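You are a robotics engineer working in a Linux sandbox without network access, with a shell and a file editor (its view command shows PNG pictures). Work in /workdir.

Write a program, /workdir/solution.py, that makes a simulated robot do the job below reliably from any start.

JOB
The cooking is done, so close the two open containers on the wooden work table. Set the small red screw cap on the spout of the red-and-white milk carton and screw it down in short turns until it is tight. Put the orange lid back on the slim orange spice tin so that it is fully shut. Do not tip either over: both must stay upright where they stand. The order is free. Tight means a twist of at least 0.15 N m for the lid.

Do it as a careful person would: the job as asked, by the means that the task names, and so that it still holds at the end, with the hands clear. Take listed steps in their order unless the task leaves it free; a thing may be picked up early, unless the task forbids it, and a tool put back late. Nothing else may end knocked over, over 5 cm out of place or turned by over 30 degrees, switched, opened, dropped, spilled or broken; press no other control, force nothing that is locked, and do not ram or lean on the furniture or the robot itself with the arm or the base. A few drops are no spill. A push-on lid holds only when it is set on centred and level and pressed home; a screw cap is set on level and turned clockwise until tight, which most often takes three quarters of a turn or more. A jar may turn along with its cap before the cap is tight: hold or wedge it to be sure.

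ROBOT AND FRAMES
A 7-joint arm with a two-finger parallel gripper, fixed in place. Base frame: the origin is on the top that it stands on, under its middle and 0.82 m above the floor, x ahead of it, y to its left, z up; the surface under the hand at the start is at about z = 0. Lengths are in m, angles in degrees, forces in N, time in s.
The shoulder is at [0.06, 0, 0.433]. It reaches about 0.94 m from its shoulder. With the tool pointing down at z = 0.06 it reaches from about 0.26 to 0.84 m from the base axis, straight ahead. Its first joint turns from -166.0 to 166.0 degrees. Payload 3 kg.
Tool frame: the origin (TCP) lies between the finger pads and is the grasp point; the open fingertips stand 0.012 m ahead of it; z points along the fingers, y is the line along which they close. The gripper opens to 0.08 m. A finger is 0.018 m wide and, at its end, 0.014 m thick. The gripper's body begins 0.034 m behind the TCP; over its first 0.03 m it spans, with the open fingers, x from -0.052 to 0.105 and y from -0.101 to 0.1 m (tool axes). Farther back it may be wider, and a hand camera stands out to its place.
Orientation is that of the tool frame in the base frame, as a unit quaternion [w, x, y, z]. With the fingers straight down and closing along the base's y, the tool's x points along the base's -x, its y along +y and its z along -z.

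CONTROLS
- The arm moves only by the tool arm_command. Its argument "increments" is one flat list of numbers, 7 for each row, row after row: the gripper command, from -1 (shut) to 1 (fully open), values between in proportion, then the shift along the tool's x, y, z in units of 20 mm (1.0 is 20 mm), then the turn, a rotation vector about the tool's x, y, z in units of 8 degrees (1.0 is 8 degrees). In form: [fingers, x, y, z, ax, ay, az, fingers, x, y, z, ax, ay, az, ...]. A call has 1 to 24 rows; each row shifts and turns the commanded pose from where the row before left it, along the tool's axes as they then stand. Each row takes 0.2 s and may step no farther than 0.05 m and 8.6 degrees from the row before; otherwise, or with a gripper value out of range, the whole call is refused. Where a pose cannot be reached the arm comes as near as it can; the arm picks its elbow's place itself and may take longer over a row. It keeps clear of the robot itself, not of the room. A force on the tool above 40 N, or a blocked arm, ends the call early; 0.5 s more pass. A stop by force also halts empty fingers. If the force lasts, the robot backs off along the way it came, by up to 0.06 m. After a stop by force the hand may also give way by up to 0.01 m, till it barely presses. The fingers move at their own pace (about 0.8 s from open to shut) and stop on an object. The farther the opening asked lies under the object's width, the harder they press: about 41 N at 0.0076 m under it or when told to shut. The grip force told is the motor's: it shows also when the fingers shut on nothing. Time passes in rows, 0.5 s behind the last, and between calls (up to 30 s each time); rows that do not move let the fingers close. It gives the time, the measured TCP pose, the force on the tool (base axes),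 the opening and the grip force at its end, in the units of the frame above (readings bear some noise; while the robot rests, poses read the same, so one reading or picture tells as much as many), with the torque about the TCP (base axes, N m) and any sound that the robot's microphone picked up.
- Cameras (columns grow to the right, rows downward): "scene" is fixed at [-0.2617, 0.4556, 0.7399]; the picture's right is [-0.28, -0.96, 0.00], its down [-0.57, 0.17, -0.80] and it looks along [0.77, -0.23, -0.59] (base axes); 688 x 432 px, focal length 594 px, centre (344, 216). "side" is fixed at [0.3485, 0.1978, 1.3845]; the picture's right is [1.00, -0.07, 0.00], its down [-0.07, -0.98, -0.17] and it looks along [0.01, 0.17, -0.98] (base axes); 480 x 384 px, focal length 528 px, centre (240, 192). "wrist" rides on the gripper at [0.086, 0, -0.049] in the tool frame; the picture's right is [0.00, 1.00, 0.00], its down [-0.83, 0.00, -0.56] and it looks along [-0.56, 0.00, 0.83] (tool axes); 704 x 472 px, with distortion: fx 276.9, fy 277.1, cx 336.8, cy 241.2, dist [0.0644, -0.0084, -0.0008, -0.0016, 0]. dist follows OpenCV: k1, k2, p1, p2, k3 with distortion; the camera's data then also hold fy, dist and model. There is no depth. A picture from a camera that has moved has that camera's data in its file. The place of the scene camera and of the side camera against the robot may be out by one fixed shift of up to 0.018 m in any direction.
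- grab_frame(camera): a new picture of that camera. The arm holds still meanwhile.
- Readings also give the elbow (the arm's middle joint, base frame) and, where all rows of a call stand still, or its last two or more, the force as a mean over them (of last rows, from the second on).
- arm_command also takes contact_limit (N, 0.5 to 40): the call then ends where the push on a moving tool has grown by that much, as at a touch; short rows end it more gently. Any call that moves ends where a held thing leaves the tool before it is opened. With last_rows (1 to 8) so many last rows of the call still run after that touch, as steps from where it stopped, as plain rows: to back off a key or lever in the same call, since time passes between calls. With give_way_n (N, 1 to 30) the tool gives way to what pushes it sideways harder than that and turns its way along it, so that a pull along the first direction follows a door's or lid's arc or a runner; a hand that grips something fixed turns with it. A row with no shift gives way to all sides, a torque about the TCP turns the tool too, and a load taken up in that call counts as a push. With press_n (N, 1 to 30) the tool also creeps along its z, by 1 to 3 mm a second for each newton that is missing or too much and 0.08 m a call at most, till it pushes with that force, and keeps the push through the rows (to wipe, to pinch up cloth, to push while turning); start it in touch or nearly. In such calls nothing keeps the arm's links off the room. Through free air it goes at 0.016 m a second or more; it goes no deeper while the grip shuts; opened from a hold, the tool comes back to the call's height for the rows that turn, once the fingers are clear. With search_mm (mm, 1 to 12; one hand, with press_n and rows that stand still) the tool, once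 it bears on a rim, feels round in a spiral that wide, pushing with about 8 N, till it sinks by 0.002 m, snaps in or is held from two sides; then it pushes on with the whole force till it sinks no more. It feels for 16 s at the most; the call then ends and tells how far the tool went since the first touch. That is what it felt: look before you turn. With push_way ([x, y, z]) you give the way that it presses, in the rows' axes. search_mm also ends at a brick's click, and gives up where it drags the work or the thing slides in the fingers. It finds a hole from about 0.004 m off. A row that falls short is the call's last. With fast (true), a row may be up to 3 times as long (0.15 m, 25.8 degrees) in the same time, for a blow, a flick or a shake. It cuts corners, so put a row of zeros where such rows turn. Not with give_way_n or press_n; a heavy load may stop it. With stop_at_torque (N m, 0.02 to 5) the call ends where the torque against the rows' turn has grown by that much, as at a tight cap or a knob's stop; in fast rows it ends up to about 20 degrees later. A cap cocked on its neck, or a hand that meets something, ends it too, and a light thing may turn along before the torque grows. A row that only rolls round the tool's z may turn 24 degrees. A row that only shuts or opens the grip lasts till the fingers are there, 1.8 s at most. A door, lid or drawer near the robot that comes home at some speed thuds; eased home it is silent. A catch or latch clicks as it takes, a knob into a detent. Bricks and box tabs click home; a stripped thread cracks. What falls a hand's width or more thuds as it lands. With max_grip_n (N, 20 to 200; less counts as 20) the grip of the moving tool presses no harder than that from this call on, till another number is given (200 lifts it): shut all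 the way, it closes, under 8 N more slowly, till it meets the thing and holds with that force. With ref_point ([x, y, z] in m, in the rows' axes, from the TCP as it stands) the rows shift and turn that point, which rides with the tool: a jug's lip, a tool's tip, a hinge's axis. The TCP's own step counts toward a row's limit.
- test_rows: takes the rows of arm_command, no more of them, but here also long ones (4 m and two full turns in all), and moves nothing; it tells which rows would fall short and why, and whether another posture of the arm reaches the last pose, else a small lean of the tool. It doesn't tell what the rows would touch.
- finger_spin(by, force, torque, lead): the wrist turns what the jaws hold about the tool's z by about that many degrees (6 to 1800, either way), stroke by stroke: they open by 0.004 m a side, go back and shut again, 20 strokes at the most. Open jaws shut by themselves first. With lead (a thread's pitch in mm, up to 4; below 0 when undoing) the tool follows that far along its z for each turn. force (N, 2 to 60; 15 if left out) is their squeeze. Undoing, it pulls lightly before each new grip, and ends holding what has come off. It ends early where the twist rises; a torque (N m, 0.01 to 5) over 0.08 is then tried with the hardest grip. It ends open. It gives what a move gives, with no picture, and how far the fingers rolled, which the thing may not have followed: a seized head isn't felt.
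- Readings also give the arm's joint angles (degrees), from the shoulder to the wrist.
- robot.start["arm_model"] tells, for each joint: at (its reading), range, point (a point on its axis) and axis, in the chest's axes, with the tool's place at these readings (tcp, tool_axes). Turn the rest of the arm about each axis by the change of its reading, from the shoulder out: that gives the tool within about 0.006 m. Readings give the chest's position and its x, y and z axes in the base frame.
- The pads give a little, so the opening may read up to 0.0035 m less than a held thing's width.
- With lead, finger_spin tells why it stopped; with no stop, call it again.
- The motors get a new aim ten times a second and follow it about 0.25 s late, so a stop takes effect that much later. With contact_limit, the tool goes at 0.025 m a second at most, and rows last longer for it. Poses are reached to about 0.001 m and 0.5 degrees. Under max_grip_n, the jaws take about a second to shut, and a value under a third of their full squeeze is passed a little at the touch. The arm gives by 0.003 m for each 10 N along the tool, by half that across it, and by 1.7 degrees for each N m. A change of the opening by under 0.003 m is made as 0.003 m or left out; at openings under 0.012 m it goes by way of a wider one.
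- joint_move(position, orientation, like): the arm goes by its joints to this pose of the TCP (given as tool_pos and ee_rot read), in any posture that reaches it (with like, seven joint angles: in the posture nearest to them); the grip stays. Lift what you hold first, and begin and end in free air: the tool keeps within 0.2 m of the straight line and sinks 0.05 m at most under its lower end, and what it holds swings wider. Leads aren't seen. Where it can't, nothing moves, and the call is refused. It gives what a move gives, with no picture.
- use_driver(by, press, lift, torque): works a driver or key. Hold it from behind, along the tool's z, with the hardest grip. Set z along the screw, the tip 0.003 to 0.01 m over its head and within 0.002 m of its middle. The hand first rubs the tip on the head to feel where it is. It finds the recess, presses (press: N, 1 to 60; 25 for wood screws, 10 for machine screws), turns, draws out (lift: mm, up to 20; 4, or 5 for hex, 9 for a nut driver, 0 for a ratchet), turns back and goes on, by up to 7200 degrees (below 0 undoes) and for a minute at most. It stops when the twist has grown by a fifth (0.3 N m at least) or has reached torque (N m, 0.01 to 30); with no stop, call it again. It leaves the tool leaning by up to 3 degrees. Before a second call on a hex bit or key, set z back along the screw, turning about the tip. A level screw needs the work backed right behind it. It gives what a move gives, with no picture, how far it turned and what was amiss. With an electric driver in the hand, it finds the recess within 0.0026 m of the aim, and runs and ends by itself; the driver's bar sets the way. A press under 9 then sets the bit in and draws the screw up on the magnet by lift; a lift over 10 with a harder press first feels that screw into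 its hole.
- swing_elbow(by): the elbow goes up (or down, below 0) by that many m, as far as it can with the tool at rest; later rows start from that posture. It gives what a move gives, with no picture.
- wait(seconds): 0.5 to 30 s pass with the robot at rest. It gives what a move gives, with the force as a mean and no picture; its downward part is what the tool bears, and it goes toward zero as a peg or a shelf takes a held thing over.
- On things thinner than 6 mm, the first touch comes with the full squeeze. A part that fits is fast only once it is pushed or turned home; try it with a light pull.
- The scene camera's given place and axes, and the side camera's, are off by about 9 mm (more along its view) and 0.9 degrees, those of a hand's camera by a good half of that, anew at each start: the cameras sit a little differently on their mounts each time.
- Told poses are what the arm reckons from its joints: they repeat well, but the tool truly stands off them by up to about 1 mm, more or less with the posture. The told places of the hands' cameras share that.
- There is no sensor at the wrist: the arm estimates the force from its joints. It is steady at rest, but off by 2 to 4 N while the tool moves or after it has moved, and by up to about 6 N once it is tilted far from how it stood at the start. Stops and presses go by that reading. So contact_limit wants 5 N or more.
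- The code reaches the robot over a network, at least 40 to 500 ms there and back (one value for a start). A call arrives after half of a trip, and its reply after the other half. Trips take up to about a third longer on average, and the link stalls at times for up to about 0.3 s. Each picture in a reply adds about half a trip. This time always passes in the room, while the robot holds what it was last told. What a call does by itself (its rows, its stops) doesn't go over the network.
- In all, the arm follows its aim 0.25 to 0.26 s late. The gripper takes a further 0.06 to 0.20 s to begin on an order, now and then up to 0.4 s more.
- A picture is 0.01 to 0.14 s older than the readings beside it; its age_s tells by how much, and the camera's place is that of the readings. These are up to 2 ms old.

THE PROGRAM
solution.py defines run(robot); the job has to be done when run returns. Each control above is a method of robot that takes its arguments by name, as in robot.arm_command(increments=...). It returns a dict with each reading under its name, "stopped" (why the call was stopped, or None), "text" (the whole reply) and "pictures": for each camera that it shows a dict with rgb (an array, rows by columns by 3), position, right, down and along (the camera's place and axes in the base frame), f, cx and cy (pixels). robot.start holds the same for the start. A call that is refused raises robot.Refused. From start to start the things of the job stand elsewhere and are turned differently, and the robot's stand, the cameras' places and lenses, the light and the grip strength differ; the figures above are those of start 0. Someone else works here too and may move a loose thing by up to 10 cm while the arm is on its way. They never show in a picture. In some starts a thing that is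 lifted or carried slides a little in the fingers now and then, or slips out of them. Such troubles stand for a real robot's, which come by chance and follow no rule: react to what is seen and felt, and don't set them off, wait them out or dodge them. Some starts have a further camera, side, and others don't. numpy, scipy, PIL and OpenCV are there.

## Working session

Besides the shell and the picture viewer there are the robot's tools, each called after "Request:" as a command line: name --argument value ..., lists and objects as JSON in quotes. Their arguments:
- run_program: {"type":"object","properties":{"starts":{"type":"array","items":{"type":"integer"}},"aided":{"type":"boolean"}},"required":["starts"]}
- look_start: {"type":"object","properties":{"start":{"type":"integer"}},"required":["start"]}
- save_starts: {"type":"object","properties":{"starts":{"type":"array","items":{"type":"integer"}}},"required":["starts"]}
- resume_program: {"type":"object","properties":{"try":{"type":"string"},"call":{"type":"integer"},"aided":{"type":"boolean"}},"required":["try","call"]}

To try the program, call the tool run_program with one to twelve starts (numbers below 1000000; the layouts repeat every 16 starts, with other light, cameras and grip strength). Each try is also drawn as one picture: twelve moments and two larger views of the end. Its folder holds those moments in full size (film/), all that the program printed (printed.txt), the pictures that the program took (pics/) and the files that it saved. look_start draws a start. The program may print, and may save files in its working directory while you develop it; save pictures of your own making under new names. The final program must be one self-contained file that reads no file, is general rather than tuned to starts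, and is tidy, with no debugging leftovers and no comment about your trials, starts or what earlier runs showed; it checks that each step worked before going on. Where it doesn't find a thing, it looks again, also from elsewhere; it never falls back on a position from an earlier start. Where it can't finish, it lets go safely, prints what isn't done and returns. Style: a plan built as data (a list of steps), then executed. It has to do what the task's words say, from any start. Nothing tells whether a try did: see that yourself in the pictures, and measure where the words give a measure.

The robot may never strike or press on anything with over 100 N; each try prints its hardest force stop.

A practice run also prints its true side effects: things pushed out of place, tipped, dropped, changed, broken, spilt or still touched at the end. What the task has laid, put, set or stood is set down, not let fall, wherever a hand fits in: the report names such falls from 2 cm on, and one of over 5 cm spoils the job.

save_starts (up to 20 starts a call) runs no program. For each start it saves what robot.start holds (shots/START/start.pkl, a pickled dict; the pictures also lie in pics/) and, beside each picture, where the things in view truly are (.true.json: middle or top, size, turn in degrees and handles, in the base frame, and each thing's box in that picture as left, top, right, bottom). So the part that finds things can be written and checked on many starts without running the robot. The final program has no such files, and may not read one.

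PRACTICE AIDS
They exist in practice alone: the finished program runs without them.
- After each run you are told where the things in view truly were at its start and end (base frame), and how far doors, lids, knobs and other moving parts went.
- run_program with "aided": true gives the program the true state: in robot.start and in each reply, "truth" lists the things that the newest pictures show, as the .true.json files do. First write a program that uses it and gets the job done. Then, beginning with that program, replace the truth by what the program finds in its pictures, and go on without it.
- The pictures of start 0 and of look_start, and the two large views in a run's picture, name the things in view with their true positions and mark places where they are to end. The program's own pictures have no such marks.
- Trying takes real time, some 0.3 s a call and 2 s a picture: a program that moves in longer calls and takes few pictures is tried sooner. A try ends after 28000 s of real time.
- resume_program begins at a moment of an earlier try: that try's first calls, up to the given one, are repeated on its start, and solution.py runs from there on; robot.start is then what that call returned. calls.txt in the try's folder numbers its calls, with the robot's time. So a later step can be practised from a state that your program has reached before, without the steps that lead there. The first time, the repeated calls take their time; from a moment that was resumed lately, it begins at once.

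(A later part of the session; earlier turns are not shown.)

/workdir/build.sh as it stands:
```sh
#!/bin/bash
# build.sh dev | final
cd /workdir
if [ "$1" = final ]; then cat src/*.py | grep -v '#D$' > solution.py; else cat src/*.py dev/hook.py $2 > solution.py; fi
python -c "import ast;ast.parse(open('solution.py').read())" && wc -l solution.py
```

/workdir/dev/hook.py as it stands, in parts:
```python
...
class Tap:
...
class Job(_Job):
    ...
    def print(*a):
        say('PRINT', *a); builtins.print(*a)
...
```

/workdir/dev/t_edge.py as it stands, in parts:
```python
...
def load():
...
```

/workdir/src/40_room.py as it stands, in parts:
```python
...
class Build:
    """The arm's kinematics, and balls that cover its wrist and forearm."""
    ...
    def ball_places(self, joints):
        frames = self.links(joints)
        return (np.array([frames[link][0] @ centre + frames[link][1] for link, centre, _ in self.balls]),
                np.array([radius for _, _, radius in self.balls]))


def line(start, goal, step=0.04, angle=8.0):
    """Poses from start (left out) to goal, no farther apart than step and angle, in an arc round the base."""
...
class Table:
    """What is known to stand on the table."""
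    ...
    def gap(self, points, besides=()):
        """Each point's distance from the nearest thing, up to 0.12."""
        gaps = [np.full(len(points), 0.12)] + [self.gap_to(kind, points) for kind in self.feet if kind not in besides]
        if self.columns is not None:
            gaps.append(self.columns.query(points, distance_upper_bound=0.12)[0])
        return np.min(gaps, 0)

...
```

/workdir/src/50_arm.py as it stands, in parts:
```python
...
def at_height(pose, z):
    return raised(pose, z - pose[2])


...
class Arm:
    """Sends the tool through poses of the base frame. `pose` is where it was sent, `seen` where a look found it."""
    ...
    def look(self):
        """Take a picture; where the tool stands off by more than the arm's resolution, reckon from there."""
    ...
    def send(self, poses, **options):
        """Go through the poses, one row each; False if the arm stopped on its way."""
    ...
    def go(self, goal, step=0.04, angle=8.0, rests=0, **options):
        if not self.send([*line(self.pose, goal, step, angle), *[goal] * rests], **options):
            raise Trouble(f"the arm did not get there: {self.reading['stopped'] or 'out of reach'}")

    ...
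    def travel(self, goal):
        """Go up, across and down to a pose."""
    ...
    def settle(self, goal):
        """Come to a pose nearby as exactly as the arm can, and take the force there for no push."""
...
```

View /workdir/v/a.png

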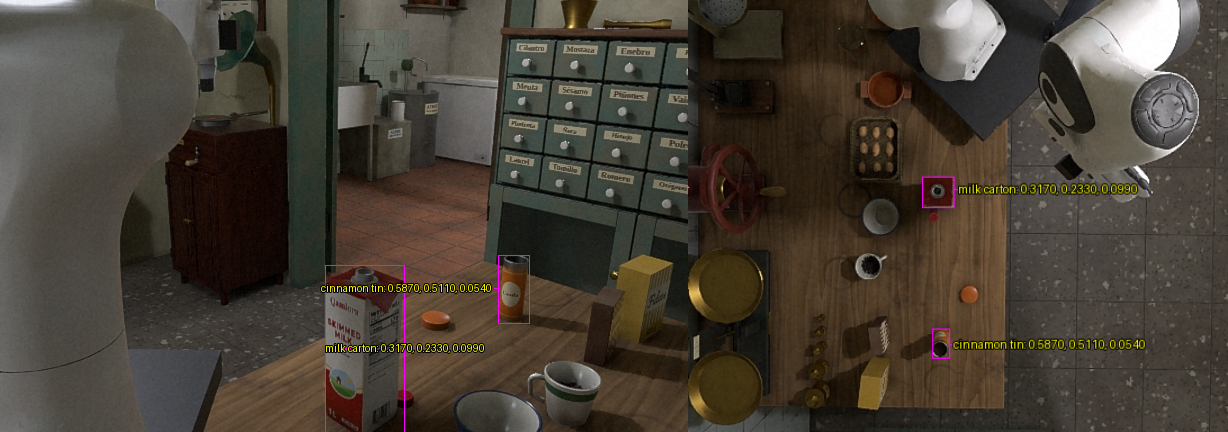

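```bash
cd /workdir && cat > dev/x_corner.py <<'E'
def run(robot):
    arm=Arm(Tap(robot)); arm.opening=0.0
    for yaw,x,y,leans in ((0.0,0.54,0.39,(0,27,33,40,50)),(180.0,0.54,0.39,(-60,-70))):
        for lean in leans:
            try:
                p=np.array([x,y,0.08,yaw,lean]); 
                if lean in (0,-60): arm.travel(np.array([x,y,0.27,yaw,0.0])); arm.go(at_height(p,0.27))
                arm.go(p,0.02); arm.settle(at_height(p,0.06))
                arm.send(line(arm.pose,at_height(p,0.005),0.001),contact_limit=6)
                arm.look(); print(lean,arm.seen,arm.reading['wrist_force'],arm.reading['torque'],arm.reading['stopped'] and arm.reading['stopped'][:60],arm.reading['joint angles'])
                arm.go(at_height(arm.pose,0.08),0.01)
            except Exception as e: print(lean,e)
    arm.go(at_height(arm.pose,0.27))
E
./build.sh dev dev/x_corner.py
```

```text
1300 solution.py
```

Request:
run_program --starts '[15]' --aided true

```text
start 15: the program ran to its end; ended at 125 s after 72 calls; force stops 0; side effects: none; picture: runs/022_start15/film.png
truly, at the start (base frame, m): milk carton middle [0.317, 0.233, 0.099], turned -46.0 degrees; cinnamon tin middle [0.587, 0.511, 0.054], turned -31.0 degrees
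truly, at the end (base frame, m): milk carton middle [0.317, 0.233, 0.099], turned -45.0 degrees; cinnamon tin middle [0.587, 0.511, 0.054], turned -31.0 degrees; chocolate box middle [0.689, 0.385, 0.05], turned -127.0 degrees; cinnamon tin lid middle [0.453, 0.481, 0.007], turned 135.0 degrees; green-banded coffee cup middle [0.574, 0.239, 0.029], turned 165.0 degrees; noodle box middle [0.781, 0.463, 0.06], turned -141.0 degrees; lid middle [0.375, 0.262, 0.006], turned 135.0 degrees; glazed bowl middle [0.47, 0.166, 0.025], turned -42.0 degrees; brass weight middle [0.788, 0.244, 0.014], turned -135.0 degrees; brass weight middle [0.813, 0.269, 0.018], turned -135.0 degrees; brass weight middle [0.845, 0.301, 0.022], turned -135.0 degrees; brass weight middle [0.884, 0.339, 0.03], turned -135.0 degrees; unshelled almond middle [0.366, 0.082, 0.015], turned -131.0 degrees; unshelled almond middle [0.389, 0.06, 0.015], turned -137.0 degrees
truly, parts that move: left table drawer slides from 0 (shut) to 328 (open) mm: 0 at the start, 0 to 0 on the way, 0 at the end
0 [ 0.5401  0.3908  0.0119  0.0063 -0.0779] [-0.8, -2.6, 1.5] [0.32, -0.19, -0.05] stopped in row 3: the force on the tool changed by as much a [46.5, 56.3, -6.6, 101.2, 13.9, 23.4, 30.1]
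27 [ 0.538   0.3904  0.0148 -0.0156 26.7267] [0.0, -0.5, 1.3] [0.15, -0.05, 0.07] stopped in row 23: the force on the tool changed by as much  [69.2, 62.1, -24.6, 111.7, 11.6, -5.9, 48.2]
33 [ 0.5409  0.39    0.0148 -0.0217 33.0078] [0.6, -2.1, 3.5] [0.14, 0.16, 0.16] stopped in row 4: the force on the tool changed by as much a [76.0, 66.6, -30.0, 112.1, 15.1, -10.2, 51.5]
40 [ 0.542   0.3906  0.023   0.0418 39.6003] [0.3, -1.4, 0.3] [0.23, 0.05, 0.09] stopped in row 16: the force on the tool changed by as much  [83.3, 71.2, -35.4, 112.8, 20.0, -13.3, 54.1]
50 [ 0.5394  0.3895  0.0416 -0.0653 49.8816] [0.2, -1.9, 2.6] [0.16, 0.2, 0.29] stopped in row 21: the force on the tool changed by as much  [94.9, 79.5, -42.9, 114.7, 29.2, -16.0, 58.2]
-60 [  0.5394   0.3908   0.0215 179.9503 -59.6664] [0.2, -2.0, 0.9] [0.13, 0.15, 0.39] stopped in row 17: the force on the tool changed by as much  [49.0, 56.2, -2.3, 106.4, -122.3, 47.4, -15.9]
-70 [  0.5438   0.3947   0.0432 179.9732 -70.4688] [0.0, -2.4, 1.6] [-0.13, 0.17, 0.51] stopped in row 3: the arm was blocked (forearm on something  [53.1, 56.2, -3.4, 108.1, -123.4, 58.9, -11.6]
```

```bash
cd /workdir && cat > /tmp/t.py <<'E'
import sys; sys.path.insert(0,'/workdir/dev')
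from lib import *
st=pickle.load(open('/workdir/shots/15/start.pkl','rb')); b=Build(st)
T=Table(feet={'carton':np.array([0.317,0.233,0])},heading=-46)
for q in ([49.0, 56.2, -2.3, 106.4, -122.3, 47.4, -15.9],[53.1, 56.2, -3.4, 108.1, -123.4, 58.9, -11.6]):
    c,r=b.ball_places(np.array(q)); print(np.c_[c,r,T.gap(c)-r,c[:,2]-r])
E
python /tmp/t.py; tail -8 runs/022_start15/calls.txt | cut -c1-250
```

```text
[[0.4036 0.3663 0.199  0.056  0.0624 0.143 ]
 [0.3979 0.3278 0.1896 0.056  0.0316 0.1336]
 [0.3923 0.2894 0.1802 0.054  0.0028 0.1262]
 [0.3781 0.2725 0.2363 0.045  0.0068 0.1913]
 [0.3667 0.275  0.297  0.045  0.058  0.252 ]
 [0.3575 0.2918 0.3613 0.055  0.065  0.3063]
 [0.3496 0.3183 0.4279 0.065  0.055  0.3629]
 [0.3263 0.3906 0.1464 0.052  0.0543 0.0944]
 [0.3608 0.3905 0.1261 0.052  0.0622 0.0741]
 [0.3952 0.3903 0.1058 0.052  0.068  0.0538]
 [0.3822 0.3784 0.1626 0.056  0.0577 0.1066]]
[[ 0.3775  0.3761  0.1938  0.056   0.0532  0.1378]
 [ 0.3748  0.337   0.1858  0.056   0.0213  0.1298]
 [ 0.3722  0.2979  0.1779  0.054  -0.0057  0.1239]
 [ 0.3594  0.2821  0.2346  0.045   0.0011  0.1896]
 [ 0.348   0.2859  0.2952  0.045   0.0548  0.2502]
 [ 0.3376  0.3043  0.3589  0.055   0.065   0.3039]
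 [ 0.3278  0.3325  0.4245  0.065   0.055   0.3595]
 [ 0.311   0.3945  0.1261  0.052   0.0581  0.0741]
 [ 0.3487  0.3946  0.1128  0.052   0.0622  0.0608]
 [ 0.3864  0.3948  0.0994  0.052   0.068   0.0474]
 [ 0.3631  0.3854  0.1533  0.056   0.0544  0.0973]]
65 114.4 s arm_command
66 114.5 s grab_frame
67 120.0 s arm_command
68 121.2 s arm_command
69 121.3 s grab_frame
70 121.4 s grab_frame
71 122.9 s arm_command
72 124.5 s arm_command
```

View /workdir/runs/022_start15/film.png

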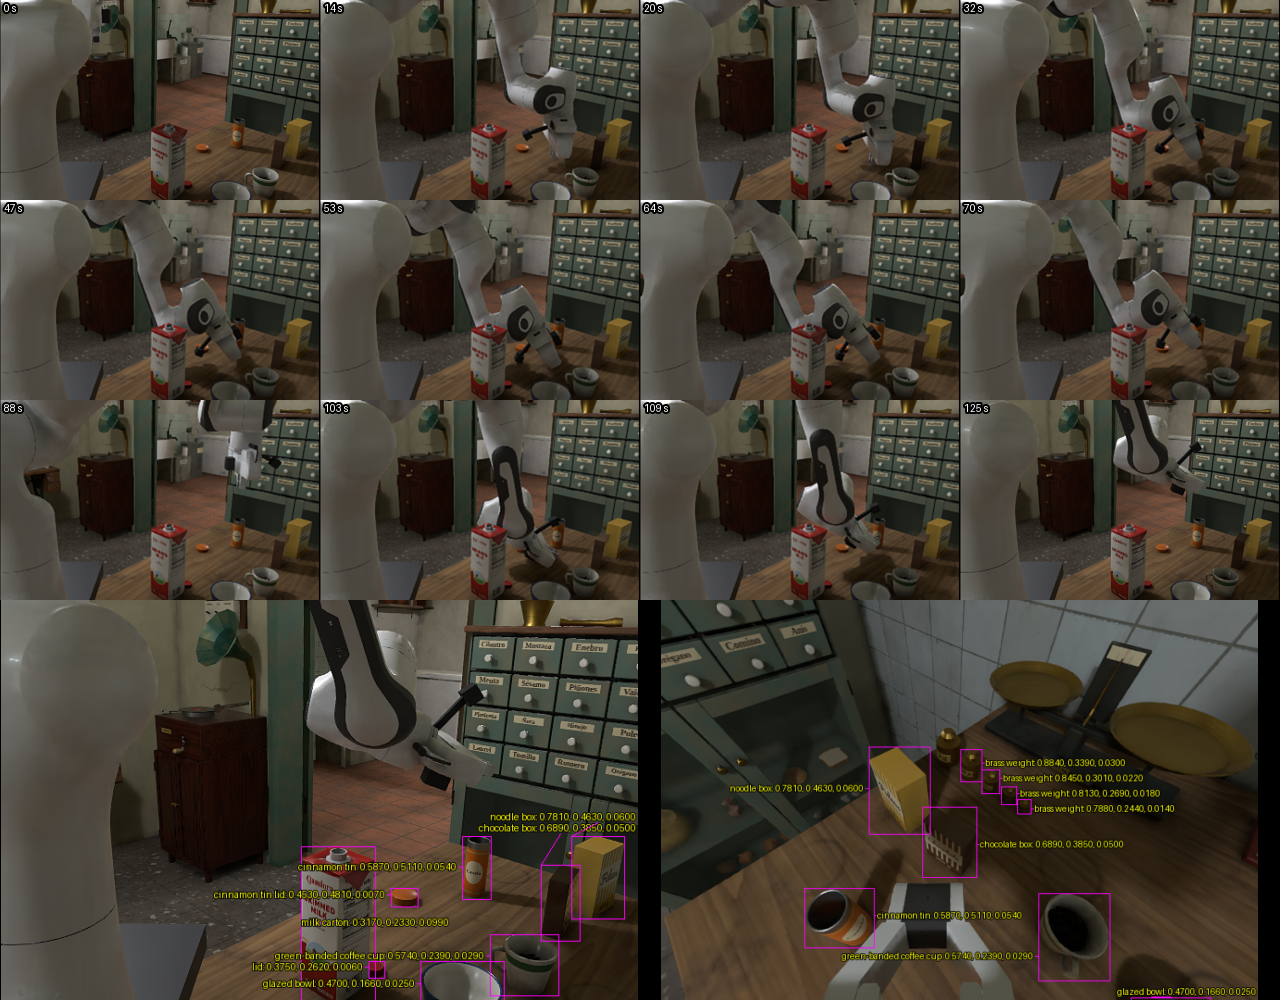

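```bash
cd /workdir && grep -H 'TRUE SLIDE\|SLID\|slipped\|in hand\| hold ' runs/01[2-8]_start5/dbg.txt runs/020_start5/dbg.txt | cut -c6-210 | head -60
```

```text
012_start5/dbg.txt:[55]    hold [ 0.8054 -0.     12.9634 -0.217 ] bias [0.2032 0.4548 0.1909 2.9708] 0.7872340425531915 true mid [-1.5  0.1  7.8] tilt 0
012_start5/dbg.txt:[57]    in hand [ 0.1511 -0.0038 13.2548 -1.775 ] 0.82 true mid [-0.6 -0.1  8.5] tilt 0
012_start5/dbg.txt:[68]    in hand [-0.1075 -0.1021 13.577  -1.4127] 0.87 true mid [-1.   0.   8.1] tilt 20
012_start5/dbg.txt:[71]    in hand [-0.0099 -0.0718 13.6041 -1.0952] 0.86 true mid [-0.8 -0.5  9. ] tilt 1
012_start5/dbg.txt:[73]    in hand [ 0.4469 -0.1218 13.6116 -6.3491] 0.73 true mid [-0.8 -0.1  8. ] tilt 1
012_start5/dbg.txt:[75]    in hand [ 0.0228 -0.0657 13.5443 -1.0909] 0.8 true mid [-0.7  0.1  8.6] tilt 6
012_start5/dbg.txt:[85]    in hand [-0.078  -0.1255 13.879  -5.9969] 0.72 true mid [-0.4 -0.1  8.4] tilt 1
012_start5/dbg.txt:[87]    in hand [-0.1758 -0.0722 13.6904 -1.4073] 0.82 true mid [-0.7  0.2  8.9] tilt 6
012_start5/dbg.txt:[97]    in hand [ 2.614  -0.2706 12.4601 -8.9349] 0.6 true mid [-0.8 -0.1  8.7] tilt 1
012_start5/dbg.txt:[99]    in hand [ 0.025  -0.0848 13.5347 -0.8731] 0.8 true mid [-1.4 -0.3  8.6] tilt 9
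012_start5/dbg.txt:[105]    in hand [-0.0864 -0.1151 13.7939 -4.8289] 0.82 true mid [-0.8 -0.2  8.2] tilt 1
012_start5/dbg.txt:[107]    in hand [-0.3248 -0.0802 13.7755 -1.5539] 0.84 true mid [-0.6 -0.1  8.5] tilt 5
012_start5/dbg.txt:[113]    in hand [-0.4889 -0.1208 14.3424 -1.9901] 0.79 true mid [-1.8 -0.2  9.1] tilt 2
012_start5/dbg.txt:[118]    in hand [-0.2139 -0.0903 14.0937 -0.808 ] 0.91 true mid [-1.2 -0.3  8.8] tilt 1
012_start5/dbg.txt:[124]    in hand [-0.484  -0.1303 14.2848 -1.0893] 0.87 true mid [-1.1 -0.4  9.2] tilt 2
012_start5/dbg.txt:[129]    in hand [-0.3539 -0.0902 14.1846 -0.759 ] 0.88 true mid [-1.3 -0.2  8.7] tilt 2
012_start5/dbg.txt:[137]    in hand [ 0.0701 -0.2298 14.134  -4.606 ] 0.7 true mid [-0.9 -0.   9.2] tilt 2
012_start5/dbg.txt:[139]    in hand [-0.3074 -0.0784 14.1592 -0.8827] 0.87 true mid [-1.9 -0.3  8.9] tilt 5
012_start5/dbg.txt:[149]    in hand [ 0.4356 -0.0113 14.0273 -6.159 ] 0.67 true mid [-1.2  0.3  9.5] tilt 1
012_start5/dbg.txt:[175]    in hand [-0.6447 -0.0605 14.2464 -0.7215] 0.93 true mid [-2.   0.2  9.3] tilt 20
012_start5/dbg.txt:[178]    in hand [-0.9854 -0.0712 15.6553  4.4187] 0.77 true mid [-1.5 -0.1  8.9] tilt 1
012_start5/dbg.txt:[188]    in hand [-2.3472 -0.1852 17.8986 -2.3663] 0.5 true mid [-1.7  0.   8.9] tilt 4
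012_start5/dbg.txt:[190]    in hand [-0.9021 -0.0862 14.3562 -1.4813] 0.85 true mid [-1.3 -0.4  9.2] tilt 2
012_start5/dbg.txt:[200]    in hand [-0.6264 -0.1842 14.4013 -5.3481] 0.78 true mid [-1.7 -0.3  9.5] tilt 1
012_start5/dbg.txt:[202]    in hand [-0.5702 -0.067  14.1195 -0.7617] 0.81 true mid [-2.  -0.4  9.4] tilt 6
012_start5/dbg.txt:[212]    in hand [ 0.4335 -0.1927 13.8562 -6.8365] 0.61 true mid [-1.4 -0.5  9.2] tilt 1
012_start5/dbg.txt:[214]    in hand [-0.907  -0.0831 14.3432 -1.3504] 0.8 true mid [-1.9  0.1  8.9] tilt 7
012_start5/dbg.txt:[218]    in hand [-1.0176 -0.1936 14.5223 -3.5719] 0.86 true mid [-1.4 -0.   8.9] tilt 2
016_start5/dbg.txt:[43]    hold [-1.3837  0.     14.9263 -8.0997] bias [ 0.7895 -0.0053 -0.7332  1.716 ] 0.79 true mid [-2.   0.   8.8] tilt 0 [47.1, 41.9, -8.5, 139.7, -25.8, 3.1, -33.5]
016_start5/dbg.txt:[45]    in hand [-1.361  -0.003  14.8439 -8.5563] 0.82 true mid [-2.1 -0.1  9.6] tilt 0
016_start5/dbg.txt:[55]    in hand [-1.7615  0.0417 14.9967 -9.7114] 0.89 true mid [-1.1  0.3  9.9] tilt 2
016_start5/dbg.txt:[60]    in hand [-1.3685  0.1096 14.8557 -8.3943] 0.82 true mid [-1.6 -0.5  9.7] tilt 0
016_start5/dbg.txt:[71]    in hand [-1.5833  0.0818 14.9971 -8.7728] 0.82 true mid [-2.   0.   8.9] tilt 0
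016_start5/dbg.txt:[82]    in hand [-1.516   0.0651 14.9707 -8.7385] 0.84 true mid [-1.9  0.2  9.3] tilt 0
016_start5/dbg.txt:[93]    in hand [-1.2316  0.0471 14.8058 -8.0851] 0.91 true mid [-1.4  0.   9.7] tilt 0
016_start5/dbg.txt:[100]    in hand [-1.2525  0.0961 14.7964 -8.44  ] 0.85 true mid [-2.1 -0.5  9.8] tilt 0
016_start5/dbg.txt:[107]    in hand [-0.9105  0.0777 14.5822 -7.5479] 0.82 true mid [-1.5  0.7  9.3] tilt 0
016_start5/dbg.txt:[116]    in hand [-0.9     0.0735 14.8366 -8.1669] 0.81 true mid [-1.4  0.1  8.9] tilt 0
016_start5/dbg.txt:[151]    hold [-1.2975 -0.     15.3798 -7.9981] bias [ 0.9739 -0.0509 -0.6581  1.3393] 0.83 true mid [-1.5 -0.7  9.3] tilt 0 [44.1, 41.7, -7.0, 139.0, -33.9, 4.2, -27.4]
016_start5/dbg.txt:[153]    in hand [-1.0019  0.063  15.1438 -7.7621] 0.8 true mid [-1.3 -0.3  9.2] tilt 0
016_start5/dbg.txt:[163]    in hand [-1.0445  0.0791 18.7863 -7.8496] 0.87 true mid [-1.8 -0.6 13.9] tilt 2
016_start5/dbg.txt:[168]    in hand [-1.0087  0.1136 18.8807 -6.974 ] 0.8 true mid [-1.7 -0.4 13.8] tilt 0
016_start5/dbg.txt:[177] PRINT Could not set the cap on the spout: the cap has slipped out
018_start5/dbg.txt:[2]    in hand [-1.112   0.0758 14.6893 -7.9612] 0.83 true mid [-1.4 -0.5  9. ] tilt 0
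018_start5/dbg.txt:[13]    in hand [-1.4072  0.0501 14.8904 -8.2832] 0.85 true mid [-1.7 -0.3  9.3] tilt 0
018_start5/dbg.txt:[26]    in hand [-1.4654  0.0373 14.956  -8.1016] 0.92 true mid [-2.   0.   9.3] tilt 0
018_start5/dbg.txt:[35]    in hand [-1.5576  0.0441 14.9753 -8.5159] 0.89 true mid [-1.9 -0.1  9.3] tilt 0
018_start5/dbg.txt:[46]    in hand [-1.4901  0.0538 14.9228 -8.3094] 0.89 true mid [-1.3  0.   9.3] tilt 0
018_start5/dbg.txt:[55]    in hand [-1.6751  0.0442 15.0202 -8.5413] 0.85 true mid [-2.1  0.2  9.2] tilt 0
018_start5/dbg.txt:[64]    in hand [-1.8367  0.0529 15.1357 -8.7253] 0.9 true mid [-1.5 -0.5  9.5] tilt 1
018_start5/dbg.txt:[72]    in hand [ -1.7697   0.0494  14.5964 -11.1912] 0.76 true mid [-2.1 -0.7  9.5] tilt 4
018_start5/dbg.txt:[82]    in hand [-1.4584  0.0334 14.7289 -8.1262] 0.83 true mid [-1.4 -0.   9.2] tilt 0
018_start5/dbg.txt:[91]    in hand [-1.6292  0.0125 14.8324 -8.4332] 0.85 true mid [-2.1 -0.7  9.2] tilt 0
018_start5/dbg.txt:[100]    in hand [-1.376   0.0322 15.0504 -8.3455] 0.88 true mid [-1.6 -0.6  9.5] tilt 0
018_start5/dbg.txt:[111]    in hand [-1.1992  0.0999 14.9471 -8.0894] 0.87 true mid [-1.4  0.3 10. ] tilt 0
018_start5/dbg.txt:[124]    in hand [-1.1195  0.1007 14.8593 -7.9136] 0.89 true mid [-1.4 -0.3  9.1] tilt 0
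020_start5/dbg.txt:[37]    hold [ 1.2706  0.     14.4676  8.0966] bias [-0.1801 -0.0161  0.4391  0.2311] 0.79 true mid [-0.9  0.7  8.7] tilt 0 [60.6, 47.7, -24.9, 140.6, -48.0, -17.1, 91.6]
020_start5/dbg.txt:[39]    in hand [ 0.8462 -0.2892 14.8508  8.4589] 0.84 true mid [-0.7  0.7  9.3] tilt 0
020_start5/dbg.txt:[40]    TRUE SLIDE lid [ -0.3   0.5   9.2 135.    0.    8.1] -> [ -0.1  -0.4  11.8 132.6   2.    8.4] z 0.258
020_start5/dbg.txt:[42]    TRUE SLIDE lid [ -0.1  -0.4  11.8 132.6   2.    8.4] -> [  0.   -0.4  14.6 131.8   1.    8.2] z 0.238
```

```bash
cd /workdir && sed -n '/grasp/,/screw the cap/p' runs/020_start5/dbg.txt | head -30 | cut -c1-230; python dev/lib.py 020_start5 4 2 250,230,430,400 37 39 41 43
```

```text
[25]   grasp [0.0008 0.     0.0147 8.    ] 0.0379145405736665
[27]    recognise tin 1.0 [0.603  0.4847 0.    ] 0.98 err [ 1.  -3.3]
[27]    recognise cap 1.0 [0.3736 0.2619 0.    ] 0.96 err [-1.4 -0.1]
[27]    recognise lid 1.0 [0.4542 0.4799 0.    ] 0.85 err [ 1.2 -1.1]
[29]    close cap [0.374  0.2618 0.    ] 0.96 err [-1.  -0.2] tool [ 0.3734  0.2628  0.1344 -0.0013  8.0724]
[31]    close cap [0.3738 0.2616 0.    ] 0.97 err [-1.2 -0.4] tool [ 0.3727  0.262   0.0755 -0.0048  8.0681]
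[33]    close cap [0.3736 0.2615 0.    ] 0.87 err [-1.4 -0.5] tool [ 0.373   0.2616  0.0362 -0.0206  8.0357]
[35]    close cap [ 0.3733  0.2615 -0.0001] 0.91 err [-1.7 -0.5] tool [ 0.3729  0.2614  0.0145 -0.0462  8.0885]
[36]    grip 0.0262 27.0
[37]    hold [ 1.2706  0.     14.4676  8.0966] bias [-0.1801 -0.0161  0.4391  0.2311] 0.79 true mid [-0.9  0.7  8.7] tilt 0 [60.6, 47.7, -24.9, 140.6, -48.0, -17.1, 91.6]
[39]    in hand [ 0.8462 -0.2892 14.8508  8.4589] 0.84 true mid [-0.7  0.7  9.3] tilt 0
[39] STEP set the cap on the spout 39.9
[39]   set on: room 0.02 yaw 83.36635651477907
[40]    TRUE SLIDE lid [ -0.3   0.5   9.2 135.    0.    8.1] -> [ -0.1  -0.4  11.8 132.6   2.    8.4] z 0.258
[41]    recognise carton 0.96 [0.197  0.3218 0.    ] 1.0 err [ 0.  -0.2]
[41]    recognise tin 0.99 [0.599  0.4805 0.    ] 0.61 err [-3.  -7.5]
[41]    recognise lid 1.0 [ 0.4521  0.4765 -0.    ] 0.9 err [-0.9 -4.5]
[42]    TRUE SLIDE lid [ -0.1  -0.4  11.8 132.6   2.    8.4] -> [  0.   -0.4  14.6 131.8   1.    8.2] z 0.238
[43]    in hand [ 3.9712 -0.0318 18.2431 11.5281] 0.82 true mid [ 0.2 -0.6 14.8] tilt 1
[43]    SLID to [ 3.9712  0.     18.2431  8.0966]
[43]    close carton [ 0.197   0.3216 -0.    ] 0.96 err [-0.  -0.4] tool [ 0.1992  0.3231  0.2527 83.1852  8.2932]
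[50]    stopped: stopped in row 3: the force on the tool changed by as much as was asked; the commanded pose now lies on the row's line, as far along as the tool got [0.1971, 0.3221, 0.2135] [ 0.1971  0.3227  0.2111 83.3664  8.096
[52]    lowered [-0.0002 -0.0006  0.1951] [-0.4, 0.0, -2.6] part [0.197, 0.324, 0.199] tilt 0 cont [0.197, 0.323] yaw -152.0 tilt 0 rel 7.0 [63.5, -5.1, 6.3, 169.3, 15.5, 8.5, -28.9]
[52]       flange [ 0.197   0.3241 -0.    ] 0.46 err [0.  1.1]
[52]       underside 0.1933 0.44 part [0.197, 0.324, 0.199] tilt 0 cont [0.197, 0.323] yaw -152.0 tilt 0 rel 7.0
[52] STEP screw the cap tight 52.0
```

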